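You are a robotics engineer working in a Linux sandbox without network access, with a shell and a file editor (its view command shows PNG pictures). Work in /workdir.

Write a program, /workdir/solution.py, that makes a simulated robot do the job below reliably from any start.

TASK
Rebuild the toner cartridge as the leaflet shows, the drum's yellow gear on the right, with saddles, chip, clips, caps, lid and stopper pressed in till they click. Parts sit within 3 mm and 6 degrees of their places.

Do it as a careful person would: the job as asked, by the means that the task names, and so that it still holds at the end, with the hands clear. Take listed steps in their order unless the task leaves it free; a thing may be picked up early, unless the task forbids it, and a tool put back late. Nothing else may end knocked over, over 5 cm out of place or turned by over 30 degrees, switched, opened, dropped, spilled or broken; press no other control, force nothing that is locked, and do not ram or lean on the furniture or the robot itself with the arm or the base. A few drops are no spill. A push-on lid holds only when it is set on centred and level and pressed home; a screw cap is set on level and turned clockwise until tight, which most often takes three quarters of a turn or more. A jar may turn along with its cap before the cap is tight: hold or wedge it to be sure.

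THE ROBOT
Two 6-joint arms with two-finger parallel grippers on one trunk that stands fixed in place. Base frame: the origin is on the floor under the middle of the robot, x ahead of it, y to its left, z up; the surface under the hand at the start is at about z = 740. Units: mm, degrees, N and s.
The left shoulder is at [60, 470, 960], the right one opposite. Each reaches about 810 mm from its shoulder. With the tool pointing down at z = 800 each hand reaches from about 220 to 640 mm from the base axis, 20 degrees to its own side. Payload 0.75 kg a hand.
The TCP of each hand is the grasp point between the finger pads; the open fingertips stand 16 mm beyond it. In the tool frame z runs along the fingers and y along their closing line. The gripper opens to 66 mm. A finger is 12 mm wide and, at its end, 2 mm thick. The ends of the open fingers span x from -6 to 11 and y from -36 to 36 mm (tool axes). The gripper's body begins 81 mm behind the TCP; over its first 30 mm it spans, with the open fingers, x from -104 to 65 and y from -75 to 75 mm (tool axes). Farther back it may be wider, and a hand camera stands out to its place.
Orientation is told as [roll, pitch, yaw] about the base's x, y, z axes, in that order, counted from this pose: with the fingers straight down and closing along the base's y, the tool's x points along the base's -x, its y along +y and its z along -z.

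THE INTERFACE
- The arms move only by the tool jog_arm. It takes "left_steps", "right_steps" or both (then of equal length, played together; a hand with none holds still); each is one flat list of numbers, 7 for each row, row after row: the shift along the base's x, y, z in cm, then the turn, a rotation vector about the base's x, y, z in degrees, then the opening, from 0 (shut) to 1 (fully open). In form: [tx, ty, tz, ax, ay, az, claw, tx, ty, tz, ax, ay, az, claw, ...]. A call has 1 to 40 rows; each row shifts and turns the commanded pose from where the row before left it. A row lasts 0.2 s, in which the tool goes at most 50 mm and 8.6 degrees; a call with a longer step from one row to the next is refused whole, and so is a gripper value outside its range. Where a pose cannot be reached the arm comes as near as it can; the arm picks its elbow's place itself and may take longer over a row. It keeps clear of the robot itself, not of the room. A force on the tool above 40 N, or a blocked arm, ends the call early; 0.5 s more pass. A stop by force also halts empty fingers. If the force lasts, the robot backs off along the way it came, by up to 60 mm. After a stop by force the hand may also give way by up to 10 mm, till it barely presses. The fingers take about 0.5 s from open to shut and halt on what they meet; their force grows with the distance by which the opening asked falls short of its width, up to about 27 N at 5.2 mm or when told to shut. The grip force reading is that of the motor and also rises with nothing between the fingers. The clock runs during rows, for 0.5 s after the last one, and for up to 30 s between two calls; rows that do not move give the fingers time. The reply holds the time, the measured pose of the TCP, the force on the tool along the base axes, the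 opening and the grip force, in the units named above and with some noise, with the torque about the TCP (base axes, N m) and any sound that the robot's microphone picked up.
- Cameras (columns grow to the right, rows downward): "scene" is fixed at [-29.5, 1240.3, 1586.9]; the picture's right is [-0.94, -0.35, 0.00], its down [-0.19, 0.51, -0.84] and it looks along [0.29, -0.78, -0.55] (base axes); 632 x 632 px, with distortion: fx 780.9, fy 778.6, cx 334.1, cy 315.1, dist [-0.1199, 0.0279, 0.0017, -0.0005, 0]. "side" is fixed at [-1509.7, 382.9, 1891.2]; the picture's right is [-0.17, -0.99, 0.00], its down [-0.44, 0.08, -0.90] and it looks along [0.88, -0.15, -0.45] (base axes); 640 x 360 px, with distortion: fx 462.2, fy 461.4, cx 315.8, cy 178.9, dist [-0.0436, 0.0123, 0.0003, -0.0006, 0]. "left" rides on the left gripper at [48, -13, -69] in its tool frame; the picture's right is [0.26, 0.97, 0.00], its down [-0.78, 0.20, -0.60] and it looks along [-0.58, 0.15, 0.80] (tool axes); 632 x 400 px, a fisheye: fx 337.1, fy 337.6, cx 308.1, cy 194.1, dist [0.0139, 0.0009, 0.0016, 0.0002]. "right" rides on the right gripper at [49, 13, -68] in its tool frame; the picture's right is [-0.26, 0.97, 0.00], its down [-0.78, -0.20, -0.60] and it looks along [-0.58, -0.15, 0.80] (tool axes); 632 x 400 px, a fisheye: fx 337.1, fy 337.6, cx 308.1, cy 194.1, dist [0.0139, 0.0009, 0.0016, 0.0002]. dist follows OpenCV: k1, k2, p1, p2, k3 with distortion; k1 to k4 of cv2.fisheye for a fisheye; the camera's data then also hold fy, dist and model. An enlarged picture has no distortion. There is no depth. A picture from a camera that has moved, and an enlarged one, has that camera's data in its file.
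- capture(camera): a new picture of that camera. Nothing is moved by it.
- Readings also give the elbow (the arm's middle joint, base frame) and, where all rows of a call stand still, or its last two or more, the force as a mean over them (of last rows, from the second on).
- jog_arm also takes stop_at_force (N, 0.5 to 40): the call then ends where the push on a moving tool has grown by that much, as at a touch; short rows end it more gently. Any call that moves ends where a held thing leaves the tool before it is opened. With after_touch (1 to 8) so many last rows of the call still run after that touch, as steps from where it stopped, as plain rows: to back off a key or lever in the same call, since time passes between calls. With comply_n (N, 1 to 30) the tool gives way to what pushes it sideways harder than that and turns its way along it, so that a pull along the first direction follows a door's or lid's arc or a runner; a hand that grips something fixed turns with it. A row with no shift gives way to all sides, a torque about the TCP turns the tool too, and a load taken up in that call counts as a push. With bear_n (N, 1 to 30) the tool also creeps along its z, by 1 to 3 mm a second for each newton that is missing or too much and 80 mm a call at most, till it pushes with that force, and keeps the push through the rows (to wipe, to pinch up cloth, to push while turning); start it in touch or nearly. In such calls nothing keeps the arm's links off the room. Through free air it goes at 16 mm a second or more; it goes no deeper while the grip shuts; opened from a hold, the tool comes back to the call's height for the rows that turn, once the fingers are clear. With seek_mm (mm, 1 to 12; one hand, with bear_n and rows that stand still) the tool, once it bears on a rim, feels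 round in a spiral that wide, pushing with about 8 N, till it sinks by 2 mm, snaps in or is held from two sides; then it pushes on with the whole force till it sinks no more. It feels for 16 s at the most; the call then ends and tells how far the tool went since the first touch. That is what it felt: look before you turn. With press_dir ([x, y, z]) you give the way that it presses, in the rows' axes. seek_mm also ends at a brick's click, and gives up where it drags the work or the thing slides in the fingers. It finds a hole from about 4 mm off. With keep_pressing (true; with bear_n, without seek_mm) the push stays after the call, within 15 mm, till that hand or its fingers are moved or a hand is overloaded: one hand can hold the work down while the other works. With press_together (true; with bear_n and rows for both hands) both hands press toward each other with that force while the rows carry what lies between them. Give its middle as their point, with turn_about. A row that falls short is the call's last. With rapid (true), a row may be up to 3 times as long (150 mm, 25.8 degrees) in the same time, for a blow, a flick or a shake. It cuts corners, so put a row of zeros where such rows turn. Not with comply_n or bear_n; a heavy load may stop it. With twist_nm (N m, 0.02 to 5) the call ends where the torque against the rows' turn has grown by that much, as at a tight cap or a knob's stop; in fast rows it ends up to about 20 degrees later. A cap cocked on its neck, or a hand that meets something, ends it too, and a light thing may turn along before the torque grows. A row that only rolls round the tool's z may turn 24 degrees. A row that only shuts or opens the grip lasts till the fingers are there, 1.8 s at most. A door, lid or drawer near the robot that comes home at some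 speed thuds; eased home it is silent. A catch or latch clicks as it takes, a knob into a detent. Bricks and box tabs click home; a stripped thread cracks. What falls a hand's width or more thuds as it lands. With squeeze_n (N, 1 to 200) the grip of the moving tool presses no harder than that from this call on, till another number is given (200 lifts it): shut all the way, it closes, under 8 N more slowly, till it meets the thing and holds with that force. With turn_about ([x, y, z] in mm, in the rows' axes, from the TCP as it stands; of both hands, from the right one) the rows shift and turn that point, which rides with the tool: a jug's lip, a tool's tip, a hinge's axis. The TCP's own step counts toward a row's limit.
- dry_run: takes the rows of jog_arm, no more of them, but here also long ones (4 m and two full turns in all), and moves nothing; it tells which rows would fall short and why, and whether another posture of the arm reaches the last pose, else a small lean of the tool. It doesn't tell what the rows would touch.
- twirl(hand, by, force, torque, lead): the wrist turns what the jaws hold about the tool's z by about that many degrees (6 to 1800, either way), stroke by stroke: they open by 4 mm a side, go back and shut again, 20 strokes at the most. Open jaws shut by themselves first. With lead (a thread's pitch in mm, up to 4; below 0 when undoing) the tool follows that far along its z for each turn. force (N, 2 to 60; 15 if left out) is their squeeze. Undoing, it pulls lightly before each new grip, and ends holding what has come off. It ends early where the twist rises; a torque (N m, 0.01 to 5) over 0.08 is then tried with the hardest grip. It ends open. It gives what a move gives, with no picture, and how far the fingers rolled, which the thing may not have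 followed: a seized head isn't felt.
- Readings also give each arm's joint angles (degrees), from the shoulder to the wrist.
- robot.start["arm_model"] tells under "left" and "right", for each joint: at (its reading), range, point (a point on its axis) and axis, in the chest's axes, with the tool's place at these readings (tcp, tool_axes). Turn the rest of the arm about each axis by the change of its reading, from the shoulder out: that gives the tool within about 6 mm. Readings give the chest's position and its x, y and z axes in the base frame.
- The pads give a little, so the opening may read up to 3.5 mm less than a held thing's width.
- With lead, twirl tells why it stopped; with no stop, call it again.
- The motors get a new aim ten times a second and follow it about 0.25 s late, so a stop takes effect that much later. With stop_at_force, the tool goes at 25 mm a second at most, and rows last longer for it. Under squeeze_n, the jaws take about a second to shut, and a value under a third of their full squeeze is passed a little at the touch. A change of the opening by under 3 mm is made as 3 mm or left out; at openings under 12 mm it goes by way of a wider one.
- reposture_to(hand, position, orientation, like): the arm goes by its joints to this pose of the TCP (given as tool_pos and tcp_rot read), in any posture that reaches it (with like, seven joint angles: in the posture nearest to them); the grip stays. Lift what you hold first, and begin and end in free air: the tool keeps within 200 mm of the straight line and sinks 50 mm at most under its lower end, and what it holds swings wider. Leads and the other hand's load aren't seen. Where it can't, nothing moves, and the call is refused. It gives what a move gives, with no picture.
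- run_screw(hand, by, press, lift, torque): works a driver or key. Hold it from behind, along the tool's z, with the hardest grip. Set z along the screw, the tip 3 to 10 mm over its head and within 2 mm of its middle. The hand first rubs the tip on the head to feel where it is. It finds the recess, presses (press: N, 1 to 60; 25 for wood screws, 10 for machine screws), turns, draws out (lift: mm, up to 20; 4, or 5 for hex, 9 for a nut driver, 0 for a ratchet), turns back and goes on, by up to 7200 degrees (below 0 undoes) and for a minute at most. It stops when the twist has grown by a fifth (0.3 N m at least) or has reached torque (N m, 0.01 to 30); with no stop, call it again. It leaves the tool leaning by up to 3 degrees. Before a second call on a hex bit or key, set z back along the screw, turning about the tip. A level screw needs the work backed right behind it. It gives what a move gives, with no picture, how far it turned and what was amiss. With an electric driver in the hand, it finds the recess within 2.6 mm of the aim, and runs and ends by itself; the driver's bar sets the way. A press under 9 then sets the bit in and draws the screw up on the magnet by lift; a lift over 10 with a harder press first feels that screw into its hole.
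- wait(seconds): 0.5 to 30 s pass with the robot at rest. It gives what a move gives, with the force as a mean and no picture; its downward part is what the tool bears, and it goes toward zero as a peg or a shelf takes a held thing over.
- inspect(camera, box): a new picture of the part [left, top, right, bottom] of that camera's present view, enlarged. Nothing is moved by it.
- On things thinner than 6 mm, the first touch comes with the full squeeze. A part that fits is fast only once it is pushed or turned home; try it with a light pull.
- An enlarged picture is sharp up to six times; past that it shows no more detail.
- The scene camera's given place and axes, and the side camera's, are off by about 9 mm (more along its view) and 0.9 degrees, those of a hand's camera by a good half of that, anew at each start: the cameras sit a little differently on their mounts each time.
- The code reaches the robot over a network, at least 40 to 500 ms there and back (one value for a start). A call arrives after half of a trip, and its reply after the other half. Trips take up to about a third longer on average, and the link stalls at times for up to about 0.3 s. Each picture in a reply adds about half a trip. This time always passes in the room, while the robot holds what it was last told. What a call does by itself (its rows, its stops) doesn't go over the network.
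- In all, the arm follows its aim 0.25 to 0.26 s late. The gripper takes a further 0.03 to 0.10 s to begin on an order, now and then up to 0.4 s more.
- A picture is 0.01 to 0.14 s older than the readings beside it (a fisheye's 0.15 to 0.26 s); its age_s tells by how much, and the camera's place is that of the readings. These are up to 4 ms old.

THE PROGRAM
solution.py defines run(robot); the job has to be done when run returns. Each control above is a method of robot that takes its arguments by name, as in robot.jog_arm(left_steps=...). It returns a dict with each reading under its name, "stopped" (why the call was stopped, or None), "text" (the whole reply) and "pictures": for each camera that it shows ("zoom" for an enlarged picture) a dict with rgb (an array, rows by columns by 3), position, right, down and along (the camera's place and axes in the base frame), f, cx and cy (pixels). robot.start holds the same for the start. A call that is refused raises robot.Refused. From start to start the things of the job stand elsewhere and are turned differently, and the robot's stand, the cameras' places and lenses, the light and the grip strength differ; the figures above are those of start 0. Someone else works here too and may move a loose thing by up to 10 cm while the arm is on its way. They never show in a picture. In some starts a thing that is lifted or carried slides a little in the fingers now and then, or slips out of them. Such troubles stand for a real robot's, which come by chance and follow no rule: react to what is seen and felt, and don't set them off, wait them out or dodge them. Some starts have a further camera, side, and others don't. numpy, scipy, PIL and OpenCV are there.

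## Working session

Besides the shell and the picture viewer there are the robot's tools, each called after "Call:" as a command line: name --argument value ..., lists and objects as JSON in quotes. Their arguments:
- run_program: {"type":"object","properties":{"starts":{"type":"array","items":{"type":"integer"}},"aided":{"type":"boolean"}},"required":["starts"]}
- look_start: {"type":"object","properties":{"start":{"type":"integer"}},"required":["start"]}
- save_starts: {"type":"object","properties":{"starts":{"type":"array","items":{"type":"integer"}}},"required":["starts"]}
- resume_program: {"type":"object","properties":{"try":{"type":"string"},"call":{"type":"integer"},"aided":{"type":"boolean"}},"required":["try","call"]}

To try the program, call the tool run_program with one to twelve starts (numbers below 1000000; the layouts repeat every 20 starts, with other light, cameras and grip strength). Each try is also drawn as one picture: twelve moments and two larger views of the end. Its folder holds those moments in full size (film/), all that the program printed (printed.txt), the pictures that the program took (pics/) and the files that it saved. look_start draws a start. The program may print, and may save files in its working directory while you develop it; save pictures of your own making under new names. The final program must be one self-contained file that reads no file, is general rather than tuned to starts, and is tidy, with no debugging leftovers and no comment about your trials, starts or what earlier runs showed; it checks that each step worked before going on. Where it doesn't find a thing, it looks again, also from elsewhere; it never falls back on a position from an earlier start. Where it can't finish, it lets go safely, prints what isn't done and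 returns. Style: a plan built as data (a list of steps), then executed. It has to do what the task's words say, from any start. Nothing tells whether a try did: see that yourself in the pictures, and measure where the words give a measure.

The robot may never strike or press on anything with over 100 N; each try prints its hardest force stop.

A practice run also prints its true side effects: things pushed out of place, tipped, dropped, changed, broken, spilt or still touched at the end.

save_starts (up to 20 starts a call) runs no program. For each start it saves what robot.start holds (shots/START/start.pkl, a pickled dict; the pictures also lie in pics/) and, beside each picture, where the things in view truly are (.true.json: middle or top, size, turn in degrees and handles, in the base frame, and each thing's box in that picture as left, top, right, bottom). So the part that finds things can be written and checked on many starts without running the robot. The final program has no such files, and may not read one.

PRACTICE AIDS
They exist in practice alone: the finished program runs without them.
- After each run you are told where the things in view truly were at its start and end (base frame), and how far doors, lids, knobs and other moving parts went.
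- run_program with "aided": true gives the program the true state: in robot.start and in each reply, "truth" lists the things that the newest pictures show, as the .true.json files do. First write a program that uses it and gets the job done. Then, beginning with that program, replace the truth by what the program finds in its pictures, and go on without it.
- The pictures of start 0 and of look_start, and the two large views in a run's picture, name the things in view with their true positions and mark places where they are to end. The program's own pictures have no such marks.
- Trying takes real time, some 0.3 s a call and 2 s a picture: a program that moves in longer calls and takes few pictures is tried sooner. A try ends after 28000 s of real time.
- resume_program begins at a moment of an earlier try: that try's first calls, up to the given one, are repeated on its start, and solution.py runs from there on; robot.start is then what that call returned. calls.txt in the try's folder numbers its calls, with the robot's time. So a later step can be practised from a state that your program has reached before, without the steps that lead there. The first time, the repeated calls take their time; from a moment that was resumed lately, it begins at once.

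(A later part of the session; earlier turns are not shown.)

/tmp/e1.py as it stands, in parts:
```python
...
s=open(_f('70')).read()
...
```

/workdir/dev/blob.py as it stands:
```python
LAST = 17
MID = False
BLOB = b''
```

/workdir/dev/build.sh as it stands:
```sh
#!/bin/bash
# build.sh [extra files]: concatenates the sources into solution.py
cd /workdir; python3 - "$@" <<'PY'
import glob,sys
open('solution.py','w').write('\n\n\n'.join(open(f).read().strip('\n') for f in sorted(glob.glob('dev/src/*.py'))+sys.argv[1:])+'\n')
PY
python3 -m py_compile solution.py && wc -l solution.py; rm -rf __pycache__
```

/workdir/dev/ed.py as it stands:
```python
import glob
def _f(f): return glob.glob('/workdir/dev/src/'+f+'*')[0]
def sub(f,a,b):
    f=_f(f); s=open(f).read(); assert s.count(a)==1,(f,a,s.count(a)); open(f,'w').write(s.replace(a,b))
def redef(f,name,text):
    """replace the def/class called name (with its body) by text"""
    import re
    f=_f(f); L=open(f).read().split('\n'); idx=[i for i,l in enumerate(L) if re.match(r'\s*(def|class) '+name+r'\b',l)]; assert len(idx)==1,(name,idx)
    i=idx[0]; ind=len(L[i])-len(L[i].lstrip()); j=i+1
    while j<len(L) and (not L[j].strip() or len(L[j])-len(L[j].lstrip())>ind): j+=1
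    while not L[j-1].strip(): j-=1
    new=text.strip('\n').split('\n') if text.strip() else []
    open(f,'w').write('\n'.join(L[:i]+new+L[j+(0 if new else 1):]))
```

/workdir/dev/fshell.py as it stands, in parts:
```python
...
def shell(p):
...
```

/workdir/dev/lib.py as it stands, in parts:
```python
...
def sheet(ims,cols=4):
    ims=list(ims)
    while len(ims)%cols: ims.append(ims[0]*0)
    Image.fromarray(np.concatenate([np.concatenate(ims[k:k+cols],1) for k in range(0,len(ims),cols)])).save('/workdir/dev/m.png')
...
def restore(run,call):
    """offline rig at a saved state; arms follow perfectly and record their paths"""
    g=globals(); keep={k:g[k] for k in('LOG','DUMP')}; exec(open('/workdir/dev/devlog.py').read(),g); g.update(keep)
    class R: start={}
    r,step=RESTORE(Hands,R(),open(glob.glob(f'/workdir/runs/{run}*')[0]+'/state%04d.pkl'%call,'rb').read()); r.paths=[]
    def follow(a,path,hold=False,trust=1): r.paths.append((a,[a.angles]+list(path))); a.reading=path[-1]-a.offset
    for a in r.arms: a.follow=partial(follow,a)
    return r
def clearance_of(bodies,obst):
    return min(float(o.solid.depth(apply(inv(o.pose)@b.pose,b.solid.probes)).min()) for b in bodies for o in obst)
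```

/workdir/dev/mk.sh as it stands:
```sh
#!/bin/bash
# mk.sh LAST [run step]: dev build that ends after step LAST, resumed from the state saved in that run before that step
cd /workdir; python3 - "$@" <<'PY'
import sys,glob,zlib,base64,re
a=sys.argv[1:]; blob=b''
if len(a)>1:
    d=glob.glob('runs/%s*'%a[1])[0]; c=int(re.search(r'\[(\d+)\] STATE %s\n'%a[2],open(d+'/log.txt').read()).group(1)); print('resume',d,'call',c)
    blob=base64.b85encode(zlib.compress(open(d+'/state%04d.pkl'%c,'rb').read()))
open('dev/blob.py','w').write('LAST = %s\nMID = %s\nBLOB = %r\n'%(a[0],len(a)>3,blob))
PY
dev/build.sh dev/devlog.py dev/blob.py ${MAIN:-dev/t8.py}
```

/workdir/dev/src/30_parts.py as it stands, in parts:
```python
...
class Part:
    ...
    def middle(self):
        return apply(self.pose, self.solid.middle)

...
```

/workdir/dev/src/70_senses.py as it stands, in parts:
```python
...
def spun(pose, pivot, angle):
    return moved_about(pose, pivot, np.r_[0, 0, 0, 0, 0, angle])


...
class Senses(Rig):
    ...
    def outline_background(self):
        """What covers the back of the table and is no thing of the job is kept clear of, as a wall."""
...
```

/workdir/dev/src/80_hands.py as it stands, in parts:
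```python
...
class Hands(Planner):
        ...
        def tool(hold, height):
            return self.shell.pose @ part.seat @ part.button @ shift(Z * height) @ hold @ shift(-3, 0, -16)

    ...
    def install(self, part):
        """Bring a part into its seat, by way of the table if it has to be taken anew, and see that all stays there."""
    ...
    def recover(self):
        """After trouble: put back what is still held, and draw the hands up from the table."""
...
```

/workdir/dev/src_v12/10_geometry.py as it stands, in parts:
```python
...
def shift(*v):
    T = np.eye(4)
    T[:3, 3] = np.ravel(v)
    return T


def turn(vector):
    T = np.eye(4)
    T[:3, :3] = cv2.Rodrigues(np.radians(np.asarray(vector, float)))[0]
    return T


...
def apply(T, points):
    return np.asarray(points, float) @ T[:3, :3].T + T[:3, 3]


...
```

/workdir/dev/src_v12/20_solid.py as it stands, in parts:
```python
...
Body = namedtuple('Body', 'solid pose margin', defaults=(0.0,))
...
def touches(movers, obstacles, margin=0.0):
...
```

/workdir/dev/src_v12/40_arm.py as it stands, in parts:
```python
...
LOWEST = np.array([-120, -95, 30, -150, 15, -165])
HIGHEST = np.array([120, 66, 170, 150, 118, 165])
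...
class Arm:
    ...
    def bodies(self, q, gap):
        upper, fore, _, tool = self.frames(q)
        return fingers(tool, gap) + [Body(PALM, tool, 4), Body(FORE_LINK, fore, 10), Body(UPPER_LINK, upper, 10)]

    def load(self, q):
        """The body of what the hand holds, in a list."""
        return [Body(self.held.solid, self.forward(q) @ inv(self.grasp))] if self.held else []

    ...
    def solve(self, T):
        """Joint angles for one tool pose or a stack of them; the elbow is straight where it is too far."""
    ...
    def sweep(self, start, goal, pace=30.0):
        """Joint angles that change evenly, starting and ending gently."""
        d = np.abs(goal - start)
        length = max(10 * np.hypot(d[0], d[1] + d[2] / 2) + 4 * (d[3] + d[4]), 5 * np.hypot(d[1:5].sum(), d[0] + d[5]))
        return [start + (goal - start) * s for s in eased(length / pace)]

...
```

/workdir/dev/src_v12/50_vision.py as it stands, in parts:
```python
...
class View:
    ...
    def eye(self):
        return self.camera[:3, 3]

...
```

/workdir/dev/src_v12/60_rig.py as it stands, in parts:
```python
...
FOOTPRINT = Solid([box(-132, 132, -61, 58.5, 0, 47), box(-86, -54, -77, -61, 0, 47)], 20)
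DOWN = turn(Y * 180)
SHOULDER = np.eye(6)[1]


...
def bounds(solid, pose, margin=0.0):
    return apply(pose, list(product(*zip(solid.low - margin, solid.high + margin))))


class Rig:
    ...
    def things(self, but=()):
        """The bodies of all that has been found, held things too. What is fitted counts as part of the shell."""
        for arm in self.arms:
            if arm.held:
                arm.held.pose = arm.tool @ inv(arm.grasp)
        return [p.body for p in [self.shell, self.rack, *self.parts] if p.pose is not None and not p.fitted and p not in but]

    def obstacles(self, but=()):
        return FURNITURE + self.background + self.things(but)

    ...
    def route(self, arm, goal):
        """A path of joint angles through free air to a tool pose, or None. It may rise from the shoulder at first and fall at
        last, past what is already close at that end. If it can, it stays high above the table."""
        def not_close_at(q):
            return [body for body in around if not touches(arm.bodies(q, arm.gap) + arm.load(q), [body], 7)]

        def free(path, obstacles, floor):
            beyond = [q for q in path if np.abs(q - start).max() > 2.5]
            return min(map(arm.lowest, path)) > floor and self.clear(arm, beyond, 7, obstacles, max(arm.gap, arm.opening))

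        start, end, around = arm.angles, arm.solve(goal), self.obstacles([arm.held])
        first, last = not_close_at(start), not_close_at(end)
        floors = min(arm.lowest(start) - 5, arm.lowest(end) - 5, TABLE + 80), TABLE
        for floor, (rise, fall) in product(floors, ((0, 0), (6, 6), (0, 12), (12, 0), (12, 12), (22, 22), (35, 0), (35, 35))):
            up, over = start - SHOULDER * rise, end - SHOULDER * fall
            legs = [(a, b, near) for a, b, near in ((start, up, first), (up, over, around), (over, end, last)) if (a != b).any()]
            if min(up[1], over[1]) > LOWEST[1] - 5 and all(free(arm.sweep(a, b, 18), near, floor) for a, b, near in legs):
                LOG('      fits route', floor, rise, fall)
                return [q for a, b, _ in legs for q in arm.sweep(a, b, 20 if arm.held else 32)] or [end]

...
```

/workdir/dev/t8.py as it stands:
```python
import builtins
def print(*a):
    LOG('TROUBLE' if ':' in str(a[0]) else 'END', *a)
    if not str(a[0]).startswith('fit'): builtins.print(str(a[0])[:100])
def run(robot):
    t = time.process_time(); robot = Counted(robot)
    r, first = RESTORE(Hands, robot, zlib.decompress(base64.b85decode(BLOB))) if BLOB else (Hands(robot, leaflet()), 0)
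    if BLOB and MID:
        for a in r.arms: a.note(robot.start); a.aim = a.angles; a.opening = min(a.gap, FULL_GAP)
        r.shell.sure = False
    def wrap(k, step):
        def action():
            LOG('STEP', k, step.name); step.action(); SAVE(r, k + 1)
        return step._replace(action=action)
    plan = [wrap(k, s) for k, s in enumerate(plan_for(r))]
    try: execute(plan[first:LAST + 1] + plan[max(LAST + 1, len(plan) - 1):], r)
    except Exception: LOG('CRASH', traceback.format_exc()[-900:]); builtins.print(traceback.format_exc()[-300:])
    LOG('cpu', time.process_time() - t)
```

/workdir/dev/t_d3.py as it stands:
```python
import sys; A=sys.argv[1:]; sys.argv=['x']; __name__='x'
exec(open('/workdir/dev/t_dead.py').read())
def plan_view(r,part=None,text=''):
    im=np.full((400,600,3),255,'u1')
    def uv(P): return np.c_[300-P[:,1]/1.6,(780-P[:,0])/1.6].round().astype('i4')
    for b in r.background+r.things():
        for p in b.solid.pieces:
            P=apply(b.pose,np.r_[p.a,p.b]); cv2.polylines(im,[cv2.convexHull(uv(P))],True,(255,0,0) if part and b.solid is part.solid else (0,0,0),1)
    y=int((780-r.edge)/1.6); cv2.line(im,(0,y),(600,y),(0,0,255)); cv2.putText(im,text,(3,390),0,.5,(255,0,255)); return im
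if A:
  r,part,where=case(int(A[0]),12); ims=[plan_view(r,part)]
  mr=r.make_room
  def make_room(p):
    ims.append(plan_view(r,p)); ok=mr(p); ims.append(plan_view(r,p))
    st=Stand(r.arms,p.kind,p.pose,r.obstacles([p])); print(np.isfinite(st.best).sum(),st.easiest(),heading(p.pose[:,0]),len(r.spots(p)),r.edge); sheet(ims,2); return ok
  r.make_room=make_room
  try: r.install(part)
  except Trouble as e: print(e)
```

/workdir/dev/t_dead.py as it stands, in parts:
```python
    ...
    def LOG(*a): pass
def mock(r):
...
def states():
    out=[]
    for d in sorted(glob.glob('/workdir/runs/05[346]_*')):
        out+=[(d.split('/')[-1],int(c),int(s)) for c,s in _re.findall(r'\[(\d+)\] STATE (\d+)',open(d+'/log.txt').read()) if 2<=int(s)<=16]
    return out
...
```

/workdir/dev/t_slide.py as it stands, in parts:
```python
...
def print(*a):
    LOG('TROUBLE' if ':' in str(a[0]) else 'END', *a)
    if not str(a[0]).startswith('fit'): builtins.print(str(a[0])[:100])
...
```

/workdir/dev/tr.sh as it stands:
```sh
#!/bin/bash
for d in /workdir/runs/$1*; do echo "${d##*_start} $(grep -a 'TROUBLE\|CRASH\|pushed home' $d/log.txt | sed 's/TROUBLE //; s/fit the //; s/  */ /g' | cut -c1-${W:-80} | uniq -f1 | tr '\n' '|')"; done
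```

```bash
cd /workdir; cat > dev/t_lay.py <<'EOF'
"""planner on shuffled layouts: t_lay.py seed count"""
import sys; B=sys.argv[1:]; main=__name__=='__main__'; sys.argv=['x']
exec(open('/workdir/dev/t_d3.py').read())
def layout(seed):
    rng=np.random.default_rng(seed); S=[s for s in states() if s[2]==2]; run,call,step=S[rng.integers(len(S))]
    r=restore(run,call); mock(r)
    for p in r.parts:
        if p.pose is None: return None
        p.sure=True
    def ok(p,pose,but,margin):
        b=[Body(p.solid,pose)]; c=apply(pose,p.solid.middle)
        others=r.things(but+[r.shell])+[Body(FOOTPRINT,r.shell.pose)]*(p is not r.shell)
        return bounds(p.solid,pose)[:,0].min()>r.edge+5 and not touches(b,others+r.background,margin) and not touches(others,b,margin) and (c[0]<650 or c[0]<=p.middle[0]+10) and abs(c[1])<520
    def jit(p,d,a): return shift(*rng.uniform(-d,d,2),0)@spun(np.eye(4),p.middle,rng.uniform(-a,a))
    for _ in range(2):
      for k in range(60):
        T=jit(r.shell,25,14)
        if rng.random()<.08: T=T@spun(np.eye(4),r.shell.middle,180)
        if ok(r.shell,T@r.shell.pose,[],12): r.shell.pose=T@r.shell.pose; break
      on=[p for p in r.parts if p.kind.rolls and p.middle[2]>758]
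      for k in range(60):
        T=jit(r.rack,40,18)
        if all(ok(p,T@p.pose,on+[r.rack],12) for p in on+[r.rack]):
            for p in on+[r.rack]: p.pose=T@p.pose
            break
      for p in r.parts:
        if p in on: continue
        for k in range(100):
            if p.kind.long: pose=jit(p,50,35)@spun(p.pose,p.middle,180*(rng.random()<.3))
            else:
                rest=p.kind.rests[int(rng.random()<.25 and p.name not in('clip','stopper'))]; c=p.middle[:2]+rng.uniform(-70,70,2)
                if c[0]>r.shell.middle[0]-60: continue
                pose=shift(*c,0)@turn(Z*rng.uniform(0,360))@rest
            if ok(p,pose,[p],12 if p.kind.long else 16): p.pose=pose; break
    r.outline_background(); return r,run
if main:
  for seed in ([int(x) for x in B[0].split(',')] if B[1]=='-' else range(int(B[0]),int(B[0])+int(B[1]))):
    c=layout(seed)
    if not c: continue
    r,run=c; t0=time.time(); tr=[]
    for part in r.parts:
        for attempt in range(4):
            try:
                if attempt: r.recover()
                r.install(part); break
            except Trouble as e: tr.append(part.name+': '+str(e)[:45])
        else: tr.append('DEAD'); break
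    ev=r.events; print(seed,run,'%.0fs'%(time.time()-t0),'puts',sum(e[:3]=='put' for e in ev),'drags',ev.count('drag'),[e for e in ev if e[:4]=='rake'],tr,flush=True)
EOF
export OMP_NUM_THREADS=1 OPENBLAS_NUM_THREADS=1; cp -r dev/src dev/src_v13; timeout 300 python3 dev/t_lay.py 0 2; nohup nice -n 19 python3 dev/t_lay.py 10 200 > dev/l0.txt 2>&1 &
```

```text
0 056_start142 32s puts 8 drags 1 [] ['drum: there is no free way for the left arm', 'drum: there is no free way for the left arm', 'drum: there is no free way for the left arm', 'drum: there is no free way for the left arm', 'DEAD']
1 054_start129 26s puts 4 drags 1 [] []
```

```bash
cd /workdir; cat > dev/t_l2.py <<'EOF'
import sys; C=sys.argv[1:]; __name__='x'
exec(open('/workdir/dev/t_lay.py').read())
ims=[]
for seed in map(int,C):
    r,run=layout(seed); ims.append(plan_view(r,None,str(seed))); tv=r.travel; last=[]
    def travel(arm,goal): last[:]=arm,goal; tv(arm,goal)
    r.travel=travel
    try:
        for part in r.parts: r.install(part)
    except Trouble as e:
        print(seed,part.name,e); ims.append(plan_view(r,part))
        if 'free way' in str(e):
            arm,goal=last; start,end=arm.angles,arm.solve(goal); print(start,end,arm.held and arm.held.name,arm.tool[:3,3],goal[:3,3]); around=r.obstacles([arm.held])
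            for rise,fall in ((0,0),(12,12),(35,35)):
                up,over=start-SHOULDER*rise,end-SHOULDER*fall
                for a,b in ((start,up),(up,over),(over,end)):
                    P=arm.sweep(a,b,18)
                    print(rise,fall,[round(min(clearance_of(arm.load(q)+arm.bodies(q,arm.gap),[o]) for q in P)) for o in around],'self',arm.held and round(min(clearance_of(arm.load(q),arm.bodies(q,24)[3:]) for q in P)),'low',round(min(map(arm.lowest,P))))
sheet(ims,2)
EOF
export OMP_NUM_THREADS=1 OPENBLAS_NUM_THREADS=1; python3 dev/t_l2.py 0; cat dev/l0.txt | cut -c1-200
```

```text
0 drum there is no free way for the left arm
[ 13.07  50.72  58.78   6.6   56.7  -24.81] [ 58.54  51.21  53.43  -0.54  57.41 -32.56] drum [641.12 315.4  810.46] [386.62 -60.83 835.37]
0 0 [50, 108, 15, 104, 183, 44, 41, 508, 507, 481, 325, 424, 348, 492, 639] self 119 low 790
0 0 [50, 108, 15, 4, 23, 31, 28, 203, 67, 151, 63, 88, 86, 115, 158] self 119 low 790
0 0 [75, 108, 316, 276, 28, 79, 60, 203, 67, 151, 63, 88, 86, 115, 158] self 123 low 815
12 12 [52, 109, -2, 100, 182, 44, 42, 499, 506, 483, 326, 423, 350, 493, 639] self 119 low 792
12 12 [155, 123, -2, 14, 127, 135, 130, 217, 193, 200, 138, 181, 169, 198, 211] self 119 low 895
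12 12 [75, 108, 315, 276, 28, 79, 60, 192, 67, 143, 63, 88, 86, 114, 152] self 123 low 815
35 35 [51, 109, -2, 100, 182, 44, 41, 499, 506, 482, 325, 422, 349, 492, 639] self 119 low 791
35 35 [252, 152, 152, 170, 292, 295, 325, 415, 379, 391, 258, 368, 359, 381, 399] self 119 low 992
35 35 [75, 108, 315, 276, 28, 79, 60, 192, 67, 143, 63, 88, 86, 115, 151] self 123 low 815
10 056_start140 40s puts 8 drags 1 ['rake cover True'] []
```

View /workdir/dev/m.png

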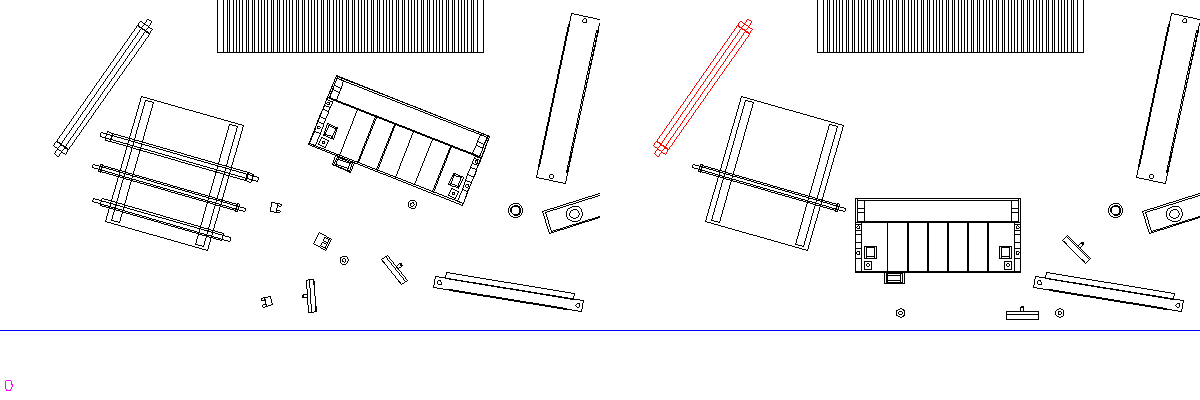

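```bash
cd /workdir; pkill -f t_lay; python3 - <<'PY'
exec(open('/workdir/dev/ed.py').read())
sub('60','SHOULDER = np.eye(6)[1]\n','SHOULDER, ELBOW = np.eye(6)[1:3]\nDETOURS = (0, 0), (6, 6), (0, 12), (12, 0), (12, 12), (22, 22), (35, 0), (35, 35)\n')
sub('60','''        for floor, (rise, fall) in product(floors, ((0, 0), (6, 6), (0, 12), (12, 0), (12, 12), (22, 22), (35, 0), (35, 35))):
            up, over = start - SHOULDER * rise, end - SHOULDER * fall
''','''        for floor, joints, (rise, fall) in product(floors, (SHOULDER, SHOULDER - ELBOW), DETOURS):
            up, over = start - joints * rise, end - joints * fall
''')
sub('60','''            if min(up[1], over[1]) > LOWEST[1] - 5 and all(free(arm.sweep(a, b, 18), near, floor) for a, b, near in legs):
                LOG('      fits route', floor, rise, fall)
''','''            in_range = min(up[1], over[1]) > LOWEST[1] - 5 and max(up[2], over[2]) < HIGHEST[2] + 5
            if in_range and all(free(arm.sweep(a, b, 18), near, floor) for a, b, near in legs):
                LOG('      fits route', floor, joints[2], rise, fall)
''')
sub('60','''It may rise from the shoulder at first and fall at
        last, past what is already close at that end. If it can, it stays high above the table."""''','''It may rise at first and fall at last, by the
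        shoulder alone or drawn in by the elbow, past what is already close at that end. If it can, it stays high."""''')
PY
export OMP_NUM_THREADS=1 OPENBLAS_NUM_THREADS=1; nohup nice -n 19 python3 dev/t_lay.py 10 200 > dev/l0.txt 2>&1 &
cd /workdir; export OMP_NUM_THREADS=1 OPENBLAS_NUM_THREADS=1; python3 dev/t_lay.py 0 1;  python3 dev/t_dead.py 1054 - 12; timeout 480 python3 dev/t_lay.py 1000 100 > dev/l1.txt; cat dev/l0.txt dev/l1.txt | cut -c1-250
```

```text
0 056_start142 38s puts 9 drags 1 [] []
1054 ('053_start143', 495, 7) drum [690. 317. 752.] 1s ['insert drum'] []
10 056_start140 41s puts 8 drags 1 ['rake cover True'] []
11 053_start116 58s puts 5 drags 1 [] []
12 054_start134 40s puts 9 drags 1 [] []
13 056_start148 36s puts 7 drags 1 [] []
14 053_start116 44s puts 7 drags 1 [] []
15 056_start150 35s puts 9 drags 1 [] []
16 054_start132 28s puts 5 drags 1 [] []
17 056_start139 34s puts 8 drags 1 [] []
18 056_start148 37s puts 6 drags 1 [] []
19 054_start133 32s puts 6 drags 1 ['rake cover True'] []
20 056_start148 41s puts 6 drags 1 [] []
21 053_start143 29s puts 6 drags 1 [] []
22 056_start140 31s puts 7 drags 1 [] []
23 053_start113 27s puts 5 drags 1 [] []
1000 053_start121 30s puts 4 drags 1 [] []
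1001 056_start150 23s puts 4 drags 1 [] []
1002 054_start134 26s puts 6 drags 1 [] []
1003 053_start128 35s puts 7 drags 1 [] []
1004 056_start137 33s puts 9 drags 1 [] []
1005 054_start126 36s puts 5 drags 1 [] []
1006 054_start131 44s puts 9 drags 1 [] []
1007 053_start113 21s puts 4 drags 1 [] []
1008 054_start124 42s puts 8 drags 1 [] []
1009 056_start137 40s puts 10 drags 1 [] []
```

```bash
cd /workdir; dev/mk.sh 17; python3 dev/smoke.py x; free -m | head -2
```

```text
2234 solution.py
               total        used        free      shared  buff/cache   available
Mem:            3984         620        3165          13         487        3364
```

Call:
run_program --starts '[147,156,157,159,160,161,162,168,170,178]' --aided false

```text
start 147: the program ran to its end; ended at 3058 s after 942 calls; force stops 0; side effects: none; picture: runs/059_start147/film.png
truly, at the start (base frame, mm): cartridge shell middle [494.0, 40.0, 763.0], turned -90.0 degrees; charge roller middle [378.0, 335.0, 762.0], turned -76.0 degrees; toner auger middle [429.0, 348.0, 763.0], turned -76.0 degrees; developer roller middle [479.0, 360.0, 763.0], turned -76.0 degrees; imaging drum middle [646.0, 413.0, 752.0], turned -76.0 degrees; drum wiper middle [629.0, -275.0, 746.0], turned -101.0 degrees; drum cover middle [513.0, -287.0, 745.0], turned -95.0 degrees; white roller saddle middle [268.0, 106.0, 746.0], turned 26.0 degrees; wiper clip middle [383.0, -22.0, 746.0], turned 160.0 degrees; bearing cap middle [317.0, 53.0, 746.0], turned 54.0 degrees; blue roller saddle middle [338.0, 144.0, 746.0], turned 51.0 degrees; wiper clip middle [329.0, -34.0, 746.0], turned -36.0 degrees; bearing cap middle [382.0, -77.0, 746.0], turned 106.0 degrees; counter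 chip middle [386.0, 140.0, 744.0], turned 94.0 degrees; hopper lid middle [417.0, -246.0, 750.0], turned 83.0 degrees; hopper stopper middle [331.0, -164.0, 750.0], turned -88.0 degrees
truly, at the end (base frame, mm): cartridge shell middle [390.0, 32.0, 763.0], turned -90.0 degrees; charge roller middle [372.0, 33.0, 756.0], turned -90.0 degrees; toner auger middle [439.0, 33.0, 756.0], turned 90.0 degrees; developer roller middle [404.0, 32.0, 767.0], turned -90.0 degrees; imaging drum middle [383.0, 32.0, 772.0], turned -90.0 degrees; drum wiper middle [357.0, 33.0, 776.0], turned -90.0 degrees; drum cover middle [392.0, 32.0, 790.0], turned 90.0 degrees; wiper clip middle [351.0, 144.0, 779.0], turned 162.0 degrees; bearing cap middle [392.0, -95.0, 790.0], turned 91.0 degrees; blue roller saddle middle [373.0, -76.0, 751.0], turned 90.0 degrees; wiper clip middle [353.0, -80.0, 779.0], turned -106.0 degrees; bearing cap middle [391.0, 160.0, 790.0], turned 90.0 degrees; counter chip middle [331.0, 102.0, 755.0], turned -90.0 degrees; hopper lid middle [439.0, 33.0, 777.0], turned -90.0 degrees; hopper stopper middle [440.0, -52.0, 781.0], turned 62.0 degrees; roller rest middle [453.0, 354.0, 754.0], turned -76.0 degrees
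The cartridge is rebuilt.

start 156: the program ran to its end; ended at 2961 s after 893 calls; force stops 0; side effects: none; picture: runs/059_start156/film.png
truly, at the start (base frame, mm): cartridge shell middle [452.0, 20.0, 763.0], turned -91.0 degrees; charge roller middle [311.0, 276.0, 762.0], turned -71.0 degrees; toner auger middle [360.0, 292.0, 763.0], turned -71.0 degrees; developer roller middle [409.0, 309.0, 763.0], turned -71.0 degrees; imaging drum middle [459.0, 326.0, 768.0], turned -71.0 degrees; drum wiper middle [341.0, -396.0, 746.0], turned 29.0 degrees; drum cover middle [503.0, -319.0, 745.0], turned -90.0 degrees; white roller saddle middle [307.0, 115.0, 746.0], turned 85.0 degrees; wiper clip middle [423.0, -207.0, 746.0], turned 97.0 degrees; bearing cap middle [318.0, -42.0, 746.0], turned 168.0 degrees; blue roller saddle middle [332.0, 46.0, 746.0], turned -117.0 degrees; wiper clip middle [345.0, -162.0, 746.0], turned 109.0 degrees; bearing cap middle [258.0, -92.0, 750.0], turned -28.0 degrees; counter chip middle [262.0, -16.0, 744.0], turned 178.0 degrees; hopper lid middle [574.0, -284.0, 750.0], turned 87.0 degrees; hopper stopper middle [336.0, -242.0, 750.0], turned -112.0 degrees
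truly, at the end (base frame, mm): cartridge shell middle [400.0, 2.0, 763.0], turned -89.0 degrees; charge roller middle [382.0, 1.0, 756.0], turned 91.0 degrees; toner auger middle [449.0, 3.0, 756.0], turned 91.0 degrees; developer roller middle [414.0, 2.0, 767.0], turned 91.0 degrees; imaging drum middle [393.0, 2.0, 772.0], turned -89.0 degrees; drum wiper middle [366.0, 1.0, 776.0], turned -89.0 degrees; drum cover middle [402.0, 2.0, 791.0], turned 91.0 degrees; wiper clip middle [361.0, 114.0, 779.0], turned 10.0 degrees; bearing cap middle [400.0, 130.0, 791.0], turned -89.0 degrees; blue roller saddle middle [383.0, -106.0, 751.0], turned 90.0 degrees; wiper clip middle [363.0, -110.0, 779.0], turned 32.0 degrees; bearing cap middle [403.0, -125.0, 790.0], turned 90.0 degrees; counter chip middle [340.0, 72.0, 755.0], turned -89.0 degrees; hopper lid middle [449.0, 3.0, 777.0], turned -89.0 degrees; hopper stopper middle [450.0, -82.0, 781.0], turned 165.0 degrees; roller rest middle [385.0, 301.0, 754.0], turned -71.0 degrees
The cartridge is rebuilt.

start 157: the program ran to its end; ended at 3225 s after 960 calls; force stops 0; side effects: none; picture: runs/059_start157/film.png
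truly, at the start (base frame, mm): cartridge shell middle [498.0, 72.0, 763.0], turned -90.0 degrees; charge roller middle [426.0, 400.0, 762.0], turned -97.0 degrees; toner auger middle [477.0, 394.0, 763.0], turned -97.0 degrees; developer roller middle [529.0, 388.0, 763.0], turned -97.0 degrees; imaging drum middle [581.0, 382.0, 768.0], turned -97.0 degrees; drum wiper middle [371.0, -252.0, 746.0], turned -91.0 degrees; drum cover middle [636.0, -259.0, 745.0], turned -98.0 degrees; white roller saddle middle [318.0, 171.0, 746.0], turned 168.0 degrees; wiper clip middle [407.0, -47.0, 746.0], turned -172.0 degrees; bearing cap middle [295.0, 93.0, 746.0], turned -167.0 degrees; blue roller saddle middle [360.0, 77.0, 746.0], turned -126.0 degrees; wiper clip middle [404.0, 18.0, 746.0], turned -93.0 degrees; bearing cap middle [280.0, 11.0, 746.0], turned 151.0 degrees; counter chip middle [398.0, 73.0, 751.0], turned -82.0 degrees; hopper lid middle [454.0, -240.0, 750.0], turned 79.0 degrees; hopper stopper middle [323.0, -79.0, 750.0], turned -31.0 degrees
truly, at the end (base frame, mm): cartridge shell middle [395.0, 38.0, 763.0], turned -90.0 degrees; charge roller middle [376.0, 37.0, 756.0], turned -90.0 degrees; toner auger middle [443.0, 39.0, 756.0], turned 90.0 degrees; developer roller middle [408.0, 37.0, 767.0], turned 90.0 degrees; imaging drum middle [387.0, 38.0, 772.0], turned -90.0 degrees; drum wiper middle [361.0, 38.0, 776.0], turned -90.0 degrees; drum cover middle [396.0, 38.0, 790.0], turned -90.0 degrees; white roller saddle middle [376.0, 146.0, 751.0], turned -90.0 degrees; wiper clip middle [355.0, 150.0, 779.0], turned 104.0 degrees; bearing cap middle [395.0, 166.0, 790.0], turned 91.0 degrees; blue roller saddle middle [377.0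, -70.0, 751.0], turned 90.0 degrees; wiper clip middle [357.0, -74.0, 779.0], turned 48.0 degrees; bearing cap middle [397.0, -89.0, 790.0], turned -90.0 degrees; counter chip middle [335.0, 108.0, 755.0], turned 90.0 degrees; hopper lid middle [443.0, 38.0, 777.0], turned -90.0 degrees; hopper stopper middle [444.0, -47.0, 781.0], turned -180.0 degrees
The cartridge is rebuilt.

start 159: the program ran to its end; ended at 3048 s after 942 calls; force stops 0; side effects: none; picture: runs/059_start159/film.png
truly, at the start (base frame, mm): cartridge shell middle [530.0, 81.0, 763.0], turned -89.0 degrees; charge roller middle [375.0, 441.0, 762.0], turned -111.0 degrees; toner auger middle [423.0, 423.0, 763.0], turned -111.0 degrees; developer roller middle [472.0, 404.0, 763.0], turned -111.0 degrees; imaging drum middle [521.0, 386.0, 768.0], turned -111.0 degrees; drum wiper middle [362.0, -248.0, 746.0], turned -66.0 degrees; drum cover middle [601.0, -204.0, 745.0], turned -96.0 degrees; white roller saddle middle [305.0, 141.0, 746.0], turned -94.0 degrees; wiper clip middle [436.0, 85.0, 746.0], turned 160.0 degrees; bearing cap middle [397.0, 186.0, 746.0], turned 90.0 degrees; blue roller saddle middle [431.0, 222.0, 746.0], turned -97.0 degrees; wiper clip middle [345.0, -67.0, 746.0], turned 76.0 degrees; bearing cap middle [289.0, 7.0, 750.0], turned 28.0 degrees; counter chip middle [335.0, 74.0, 744.0], turned -18.0 degrees; hopper lid middle [477.0, -247.0, 750.0], turned 84.0 degrees; hopper stopper middle [351.0, -23.0, 750.0], turned -8.0 degrees
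truly, at the end (base frame, mm): cartridge shell middle [396.0, 32.0, 763.0], turned -88.0 degrees; charge roller middle [377.0, 32.0, 756.0], turned 92.0 degrees; toner auger middle [444.0, 34.0, 756.0], turned -88.0 degrees; developer roller middle [409.0, 32.0, 767.0], turned 92.0 degrees; imaging drum middle [388.0, 32.0, 772.0], turned -88.0 degrees; drum wiper middle [362.0, 31.0, 776.0], turned -88.0 degrees; drum cover middle [397.0, 31.0, 790.0], turned -88.0 degrees; white roller saddle middle [374.0, 139.0, 751.0], turned -88.0 degrees; wiper clip middle [360.0, -81.0, 779.0], turned 125.0 degrees; bearing cap middle [400.0, -96.0, 790.0], turned 92.0 degrees; blue roller saddle middle [380.0, -77.0, 751.0], turned 92.0 degrees; wiper clip middle [354.0, 143.0, 779.0], turned -97.0 degrees; bearing cap middle [393.0, 159.0, 790.0], turned -89.0 degrees; counter chip middle [334.0, 100.0, 755.0], turned 91.0 degrees; hopper lid middle [444.0, 33.0, 777.0], turned -88.0 degrees; hopper stopper middle [446.0, -52.0, 781.0], turned -43.0 degrees
The cartridge is rebuilt.

start 160: the program ran to its end; ended at 3139 s after 978 calls; force stops 0; side effects: none; picture: runs/059_start160/film.png
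truly, at the start (base frame, mm): cartridge shell middle [531.0, 76.0, 763.0], turned -92.0 degrees; charge roller middle [326.0, 401.0, 762.0], turned -108.0 degrees; toner auger middle [376.0, 385.0, 763.0], turned -108.0 degrees; developer roller middle [425.0, 369.0, 763.0], turned -108.0 degrees; imaging drum middle [577.0, 350.0, 752.0], turned 63.0 degrees; drum wiper middle [333.0, -227.0, 746.0], turned 117.0 degrees; drum cover middle [602.0, -261.0, 745.0], turned 90.0 degrees; white roller saddle middle [334.0, 178.0, 746.0], turned -5.0 degrees; wiper clip middle [405.0, 7.0, 746.0], turned -111.0 degrees; bearing cap middle [306.0, 88.0, 746.0], turned 177.0 degrees; blue roller saddle middle [407.0, 72.0, 746.0], turned -115.0 degrees; wiper clip middle [271.0, -43.0, 746.0], turned -70.0 degrees; bearing cap middle [294.0, 14.0, 746.0], turned -168.0 degrees; counter chip middle [406.0, 145.0, 744.0], turned 63.0 degrees; hopper lid middle [494.0, -241.0, 750.0], turned -86.0 degrees; hopper stopper middle [363.0, 7.0, 750.0], turned 155.0 degrees
truly, at the end (base frame, mm): cartridge shell middle [394.0, 28.0, 763.0], turned -91.0 degrees; charge roller middle [375.0, 28.0, 756.0], turned -91.0 degrees; toner auger middle [442.0, 27.0, 756.0], turned -91.0 degrees; developer roller middle [407.0, 28.0, 767.0], turned 89.0 degrees; imaging drum middle [387.0, 28.0, 772.0], turned -91.0 degrees; drum wiper middle [360.0, 29.0, 776.0], turned -91.0 degrees; drum cover middle [396.0, 28.0, 790.0], turned 89.0 degrees; wiper clip middle [353.0, -84.0, 779.0], turned 177.0 degrees; bearing cap middle [392.0, -100.0, 790.0], turned 88.0 degrees; blue roller saddle middle [373.0, -80.0, 751.0], turned 89.0 degrees; wiper clip middle [358.0, 140.0, 779.0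], turned -148.0 degrees; bearing cap middle [397.0, 155.0, 790.0], turned 89.0 degrees; counter chip middle [336.0, 99.0, 755.0], turned 89.0 degrees; hopper lid middle [442.0, 27.0, 777.0], turned -91.0 degrees; hopper stopper middle [441.0, -58.0, 781.0], turned 134.0 degrees; roller rest middle [397.0, 378.0, 754.0], turned -108.0 degrees
The cartridge is rebuilt.

start 161: the program ran to its end; ended at 3138 s after 953 calls; force stops 0; side effects: none; picture: runs/059_start161/film.png
truly, at the start (base frame, mm): cartridge shell middle [498.0, -10.0, 763.0], turned -89.0 degrees; charge roller middle [386.0, 292.0, 762.0], turned -82.0 degrees; toner auger middle [438.0, 299.0, 763.0], turned -82.0 degrees; developer roller middle [490.0, 306.0, 763.0], turned -82.0 degrees; imaging drum middle [541.0, 313.0, 768.0], turned -82.0 degrees; drum wiper middle [330.0, -389.0, 746.0], turned -79.0 degrees; drum cover middle [593.0, -389.0, 745.0], turned -127.0 degrees; white roller saddle middle [337.0, 136.0, 746.0], turned 143.0 degrees; wiper clip middle [398.0, -5.0, 746.0], turned -85.0 degrees; bearing cap middle [215.0, 45.0, 746.0], turned 151.0 degrees; blue roller saddle middle [305.0, -9.0, 746.0], turned 21.0 degrees; wiper clip middle [233.0, -78.0, 746.0], turned 22.0 degrees; bearing cap middle [318.0, -149.0, 746.0], turned -71.0 degrees; counter chip middle [359.0, 77.0, 744.0], turned 129.0 degrees; hopper lid middle [410.0, -310.0, 750.0], turned -90.0 degrees; hopper stopper middle [387.0, -133.0, 750.0], turned 106.0 degrees
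truly, at the end (base frame, mm): cartridge shell middle [398.0, -3.0, 763.0], turned -90.0 degrees; charge roller middle [379.0, -3.0, 756.0], turned 90.0 degrees; developer roller middle [412.0, -3.0, 767.0], turned 90.0 degrees; imaging drum middle [390.0, -3.0, 772.0], turned -90.0 degrees; drum wiper middle [364.0, -2.0, 776.0], turned -90.0 degrees; drum cover middle [399.0, -3.0, 790.0], turned -90.0 degrees; wiper clip middle [359.0, 109.0, 779.0], turned -94.0 degrees; bearing cap middle [400.0, -130.0, 790.0], turned -89.0 degrees; blue roller saddle middle [381.0, -111.0, 751.0], turned 90.0 degrees; wiper clip middle [361.0, -115.0, 779.0], turned 170.0 degrees; bearing cap middle [398.0, 125.0, 790.0], turned -89.0 degrees; counter chip middle [338.0, 67.0, 755.0], turned -89.0 degrees; hopper lid middle [447.0, -2.0, 777.0], turned -90.0 degrees; hopper stopper middle [447.0, -87.0, 781.0], turned 15.0 degrees; roller rest middle [463.0, 303.0, 754.0], turned -82.0 degrees
The cartridge is rebuilt.

start 162: the program ran to its end; ended at 3614 s after 973 calls; force stops 0; side effects: none; picture: runs/059_start162/film.png
truly, at the start (base frame, mm): cartridge shell middle [539.0, -137.0, 763.0], turned -107.0 degrees; charge roller middle [437.0, 168.0, 762.0], turned -83.0 degrees; toner auger middle [488.0, 174.0, 763.0], turned -83.0 degrees; developer roller middle [540.0, 180.0, 763.0], turned -83.0 degrees; imaging drum middle [635.0, 256.0, 752.0], turned -58.0 degrees; drum wiper middle [327.0, -387.0, 746.0], turned 87.0 degrees; drum cover middle [659.0, -421.0, 745.0], turned 28.0 degrees; white roller saddle middle [331.0, 6.0, 746.0], turned 166.0 degrees; wiper clip middle [352.0, -107.0, 746.0], turned 167.0 degrees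; bearing cap middle [311.0, -92.0, 746.0], turned -7.0 degrees; blue roller saddle middle [401.0, -31.0, 747.0], turned -80.0 degrees; wiper clip middle [392.0, -230.0, 746.0], turned 140.0 degrees; bearing cap middle [340.0, -163.0, 746.0], turned -7.0 degrees; counter chip middle [395.0, -87.0, 744.0], turned 68.0 degrees; hopper lid middle [446.0, -470.0, 750.0], turned -83.0 degrees; hopper stopper middle [380.0, -360.0, 750.0], turned -96.0 degrees
truly, at the end (base frame, mm): cartridge shell middle [391.0, -85.0, 763.0], turned -91.0 degrees; charge roller middle [321.0, 146.0, 746.0], turned 67.0 degrees; toner auger middle [489.0, 174.0, 763.0], turned -83.0 degrees; developer roller middle [540.0, 180.0, 763.0], turned -83.0 degrees; imaging drum middle [635.0, 256.0, 752.0], turned -58.0 degrees; drum wiper middle [327.0, -387.0, 746.0], turned 87.0 degrees; drum cover middle [659.0, -421.0, 745.0], turned 28.0 degrees; white roller saddle middle [373.0, 23.0, 751.0], turned -89.0 degrees; wiper clip middle [300.0, -245.0, 746.0], turned -148.0 degrees; bearing cap middle [311.0, -92.0, 746.0], turned -7.0 degrees; blue roller saddle middle [371.0, -193.0, 753.0], turned 88.0 degrees; wiper clip middle [301.0, -185.0, 746.0], turned 140.0 degrees; bearing cap middle [272.0, -4.0, 750.0], turned -23.0 degrees; counter chip middle [332.0, -14.0, 755.0], turned 88.0 degrees; hopper lid middle [446.0, -470.0, 750.0], turned -83.0 degrees; hopper stopper middle [380.0, -360.0, 750.0], turned -96.0 degrees
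Not done: fit the blue saddle, fit the charge roller, fit the developer roller, fit the drum, fit th

start 168: the program ran to its end; ended at 3289 s after 1011 calls; force stops 0; side effects: none; picture: runs/059_start168/film.png
truly, at the start (base frame, mm): cartridge shell middle [553.0, -36.0, 763.0], turned -101.0 degrees; charge roller middle [444.0, 242.0, 762.0], turned -76.0 degrees; toner auger middle [494.0, 255.0, 763.0], turned -76.0 degrees; developer roller middle [545.0, 268.0, 763.0], turned -76.0 degrees; imaging drum middle [595.0, 281.0, 768.0], turned -76.0 degrees; drum wiper middle [357.0, -391.0, 746.0], turned -116.0 degrees; drum cover middle [650.0, -392.0, 745.0], turned -32.0 degrees; white roller saddle middle [302.0, 160.0, 746.0], turned 89.0 degrees; wiper clip middle [423.0, -83.0, 746.0], turned 166.0 degrees; bearing cap middle [303.0, 10.0, 746.0], turned -44.0 degrees; blue roller saddle middle [401.0, -18.0, 746.0], turned 24.0 degrees; wiper clip middle [337.0, -228.0, 746.0], turned 104.0 degrees; bearing cap middle [299.0, -99.0, 746.0], turned -126.0 degrees; counter chip middle [381.0, -86.0, 744.0], turned 132.0 degrees; hopper lid middle [460.0, -360.0, 750.0], turned -90.0 degrees; hopper stopper middle [320.0, -160.0, 750.0], turned 107.0 degrees
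truly, at the end (base frame, mm): cartridge shell middle [388.0, -14.0, 763.0], turned -90.0 degrees; charge roller middle [369.0, -13.0, 756.0], turned -90.0 degrees; toner auger middle [436.0, -13.0, 756.0], turned 90.0 degrees; developer roller middle [401.0, -14.0, 767.0], turned 90.0 degrees; imaging drum middle [380.0, -14.0, 772.0], turned -90.0 degrees; drum wiper middle [354.0, -13.0, 776.0], turned -90.0 degrees; drum cover middle [389.0, -14.0, 790.0], turned 90.0 degrees; wiper clip middle [350.0, -126.0, 779.0], turned 90.0 degrees; bearing cap middle [389.0, -141.0, 790.0], turned -90.0 degrees; blue roller saddle middle [370.0, -122.0, 751.0], turned 91.0 degrees; wiper clip middle [349.0, 98.0, 779.0], turned -29.0 degrees; bearing cap middle [388.0, 114.0, 790.0], turned -90.0 degrees; counter chip middle [328.0, 56.0, 755.0], turned -90.0 degrees; hopper lid middle [436.0, -13.0, 777.0], turned -90.0 degrees; hopper stopper middle [436.0, -98.0, 781.0], turned 15.0 degrees; roller rest middle [518.0, 262.0, 754.0], turned -76.0 degrees
The cartridge is rebuilt.

start 170: the program ran to its end; ended at 3035 s after 959 calls; force stops 0; side effects: none; picture: runs/059_start170/film.png
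truly, at the start (base frame, mm): cartridge shell middle [511.0, 46.0, 763.0], turned 73.0 degrees; charge roller middle [441.0, 409.0, 762.0], turned -109.0 degrees; toner auger middle [490.0, 392.0, 763.0], turned -109.0 degrees; developer roller middle [539.0, 375.0, 763.0], turned -109.0 degrees; imaging drum middle [589.0, 359.0, 768.0], turned -109.0 degrees; drum wiper middle [272.0, 136.0, 746.0], turned -88.0 degrees; drum cover middle [663.0, -308.0, 745.0], turned 167.0 degrees; white roller saddle middle [462.0, 222.0, 746.0], turned -90.0 degrees; wiper clip middle [361.0, -17.0, 746.0], turned 92.0 degrees; bearing cap middle [325.0, 97.0, 750.0], turned -3.0 degrees; blue roller saddle middle [497.0, 223.0, 747.0], turned -61.0 degrees; wiper clip middle [299.0, -115.0, 746.0], turned 170.0 degrees; bearing cap middle [335.0, -88.0, 750.0], turned 5.0 degrees; counter chip middle [367.0, 26.0, 744.0], turned -135.0 degrees; hopper lid middle [465.0, -265.0, 750.0], turned -91.0 degrees; hopper stopper middle [389.0, -138.0, 750.0], turned -108.0 degrees
truly, at the end (base frame, mm): cartridge shell middle [395.0, 27.0, 763.0], turned -92.0 degrees; charge roller middle [377.0, 27.0, 756.0], turned 88.0 degrees; toner auger middle [443.0, 25.0, 756.0], turned -92.0 degrees; developer roller middle [408.0, 25.0, 767.0], turned 88.0 degrees; imaging drum middle [388.0, 26.0, 772.0], turned -92.0 degrees; drum wiper middle [361.0, 27.0, 776.0], turned -92.0 degrees; drum cover middle [396.0, 27.0, 790.0], turned -92.0 degrees; white roller saddle middle [380.0, 135.0, 751.0], turned -92.0 degrees; wiper clip middle [360.0, 140.0, 779.0], turned 14.0 degrees; bearing cap middle [400.0, 154.0, 790.0], turned 88.0 degrees; blue roller saddle middle [373.0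, -81.0, 751.0], turned -92.0 degrees; wiper clip middle [353.0, -84.0, 779.0], turned 89.0 degrees; bearing cap middle [392.0, -101.0, 790.0], turned 88.0 degrees; counter chip middle [338.0, 99.0, 755.0], turned -91.0 degrees; hopper lid middle [444.0, 25.0, 777.0], turned -92.0 degrees; hopper stopper middle [441.0, -60.0, 781.0], turned 148.0 degrees
The cartridge is rebuilt.

start 178: the program ran to its end; ended at 2997 s after 947 calls; force stops 0; side effects: none; picture: runs/059_start178/film.png
truly, at the start (base frame, mm): cartridge shell middle [578.0, -10.0, 763.0], turned 98.0 degrees; charge roller middle [413.0, 284.0, 762.0], turned -69.0 degrees; toner auger middle [461.0, 303.0, 763.0], turned -69.0 degrees; developer roller middle [510.0, 322.0, 763.0], turned -69.0 degrees; imaging drum middle [584.0, 409.0, 756.0], turned 92.0 degrees; drum wiper middle [421.0, -350.0, 746.0], turned -106.0 degrees; drum cover middle [626.0, -325.0, 745.0], turned -97.0 degrees; white roller saddle middle [330.0, 134.0, 746.0], turned 129.0 degrees; wiper clip middle [333.0, -100.0, 746.0], turned -159.0 degrees; bearing cap middle [357.0, 75.0, 746.0], turned 171.0 degrees; blue roller saddle middle [469.0, 127.0, 746.0], turned -118.0 degrees; wiper clip middle [431.0, -133.0, 746.0], turned 37.0 degrees; bearing cap middle [384.0, 3.0, 746.0], turned -75.0 degrees; counter chip middle [443.0, -80.0, 744.0], turned 52.0 degrees; hopper lid middle [505.0, -316.0, 750.0], turned -89.0 degrees; hopper stopper middle [324.0, -189.0, 750.0], turned -30.0 degrees
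truly, at the end (base frame, mm): cartridge shell middle [410.0, -29.0, 763.0], turned -90.0 degrees; charge roller middle [392.0, -30.0, 756.0], turned 90.0 degrees; toner auger middle [458.0, -28.0, 756.0], turned 90.0 degrees; developer roller middle [424.0, -28.0, 767.0], turned 90.0 degrees; imaging drum middle [402.0, -29.0, 772.0], turned -90.0 degrees; drum wiper middle [375.0, -29.0, 776.0], turned -90.0 degrees; drum cover middle [411.0, -29.0, 790.0], turned -90.0 degrees; white roller saddle middle [391.0, 79.0, 751.0], turned -90.0 degrees; wiper clip middle [371.0, 83.0, 779.0], turned 60.0 degrees; bearing cap middle [410.0, 99.0, 790.0], turned 91.0 degrees; blue roller saddle middle [392.0, -137.0, 751.0], turned 90.0 degrees; wiper clip middle [372.0, -141.0, 779.0], turned -29.0 degrees; bearing cap middle [411.0, -156.0, 790.0], turned -89.0 degrees; counter chip middle [350.0, 41.0, 755.0], turned 90.0 degrees; hopper lid middle [458.0, -29.0, 777.0], turned -90.0 degrees; hopper stopper middle [459.0, -114.0, 781.0], turned -165.0 degrees
The cartridge is rebuilt.
```

```bash
cd /workdir; W=90 dev/tr.sh 059 | cut -c1-1500; wc -l dev/l0.txt; grep -v '\[\] \[\]$' dev/l0.txt | cut -c1-230
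```

```text
147 
156 
157 
159 
160 [731] cap: the cap is not where it was|
161 [855] clip: the fingers missed the clip|
162 [432] pushed home blue saddle False [2.67 0.64 0.54]|[446] pushed home chip False [ 0.24 -1.84 0.5 ]|[464] pushed home white saddle False [0.51 0.47 0.91]|[465] blue saddle: the blue saddle does not click home|[523] blue saddle: the blue saddle is nowhere to be seen|[973] Not done: blue saddle, fit the charge roller, fit the developer roller, fit the drum|
168 [678] wiper: the right arm was stopped: stopped in row 10 (right hand): the held thing lef|[939] cover: the right arm was stopped: stopped in row 10 (right hand): the held thing lef|
170 
178 
41 dev/l0.txt
10 056_start140 41s puts 8 drags 1 ['rake cover True'] []
19 054_start133 32s puts 6 drags 1 ['rake cover True'] []
49 053_start113 80s puts 7 drags 1 ['rake cover True'] []
```

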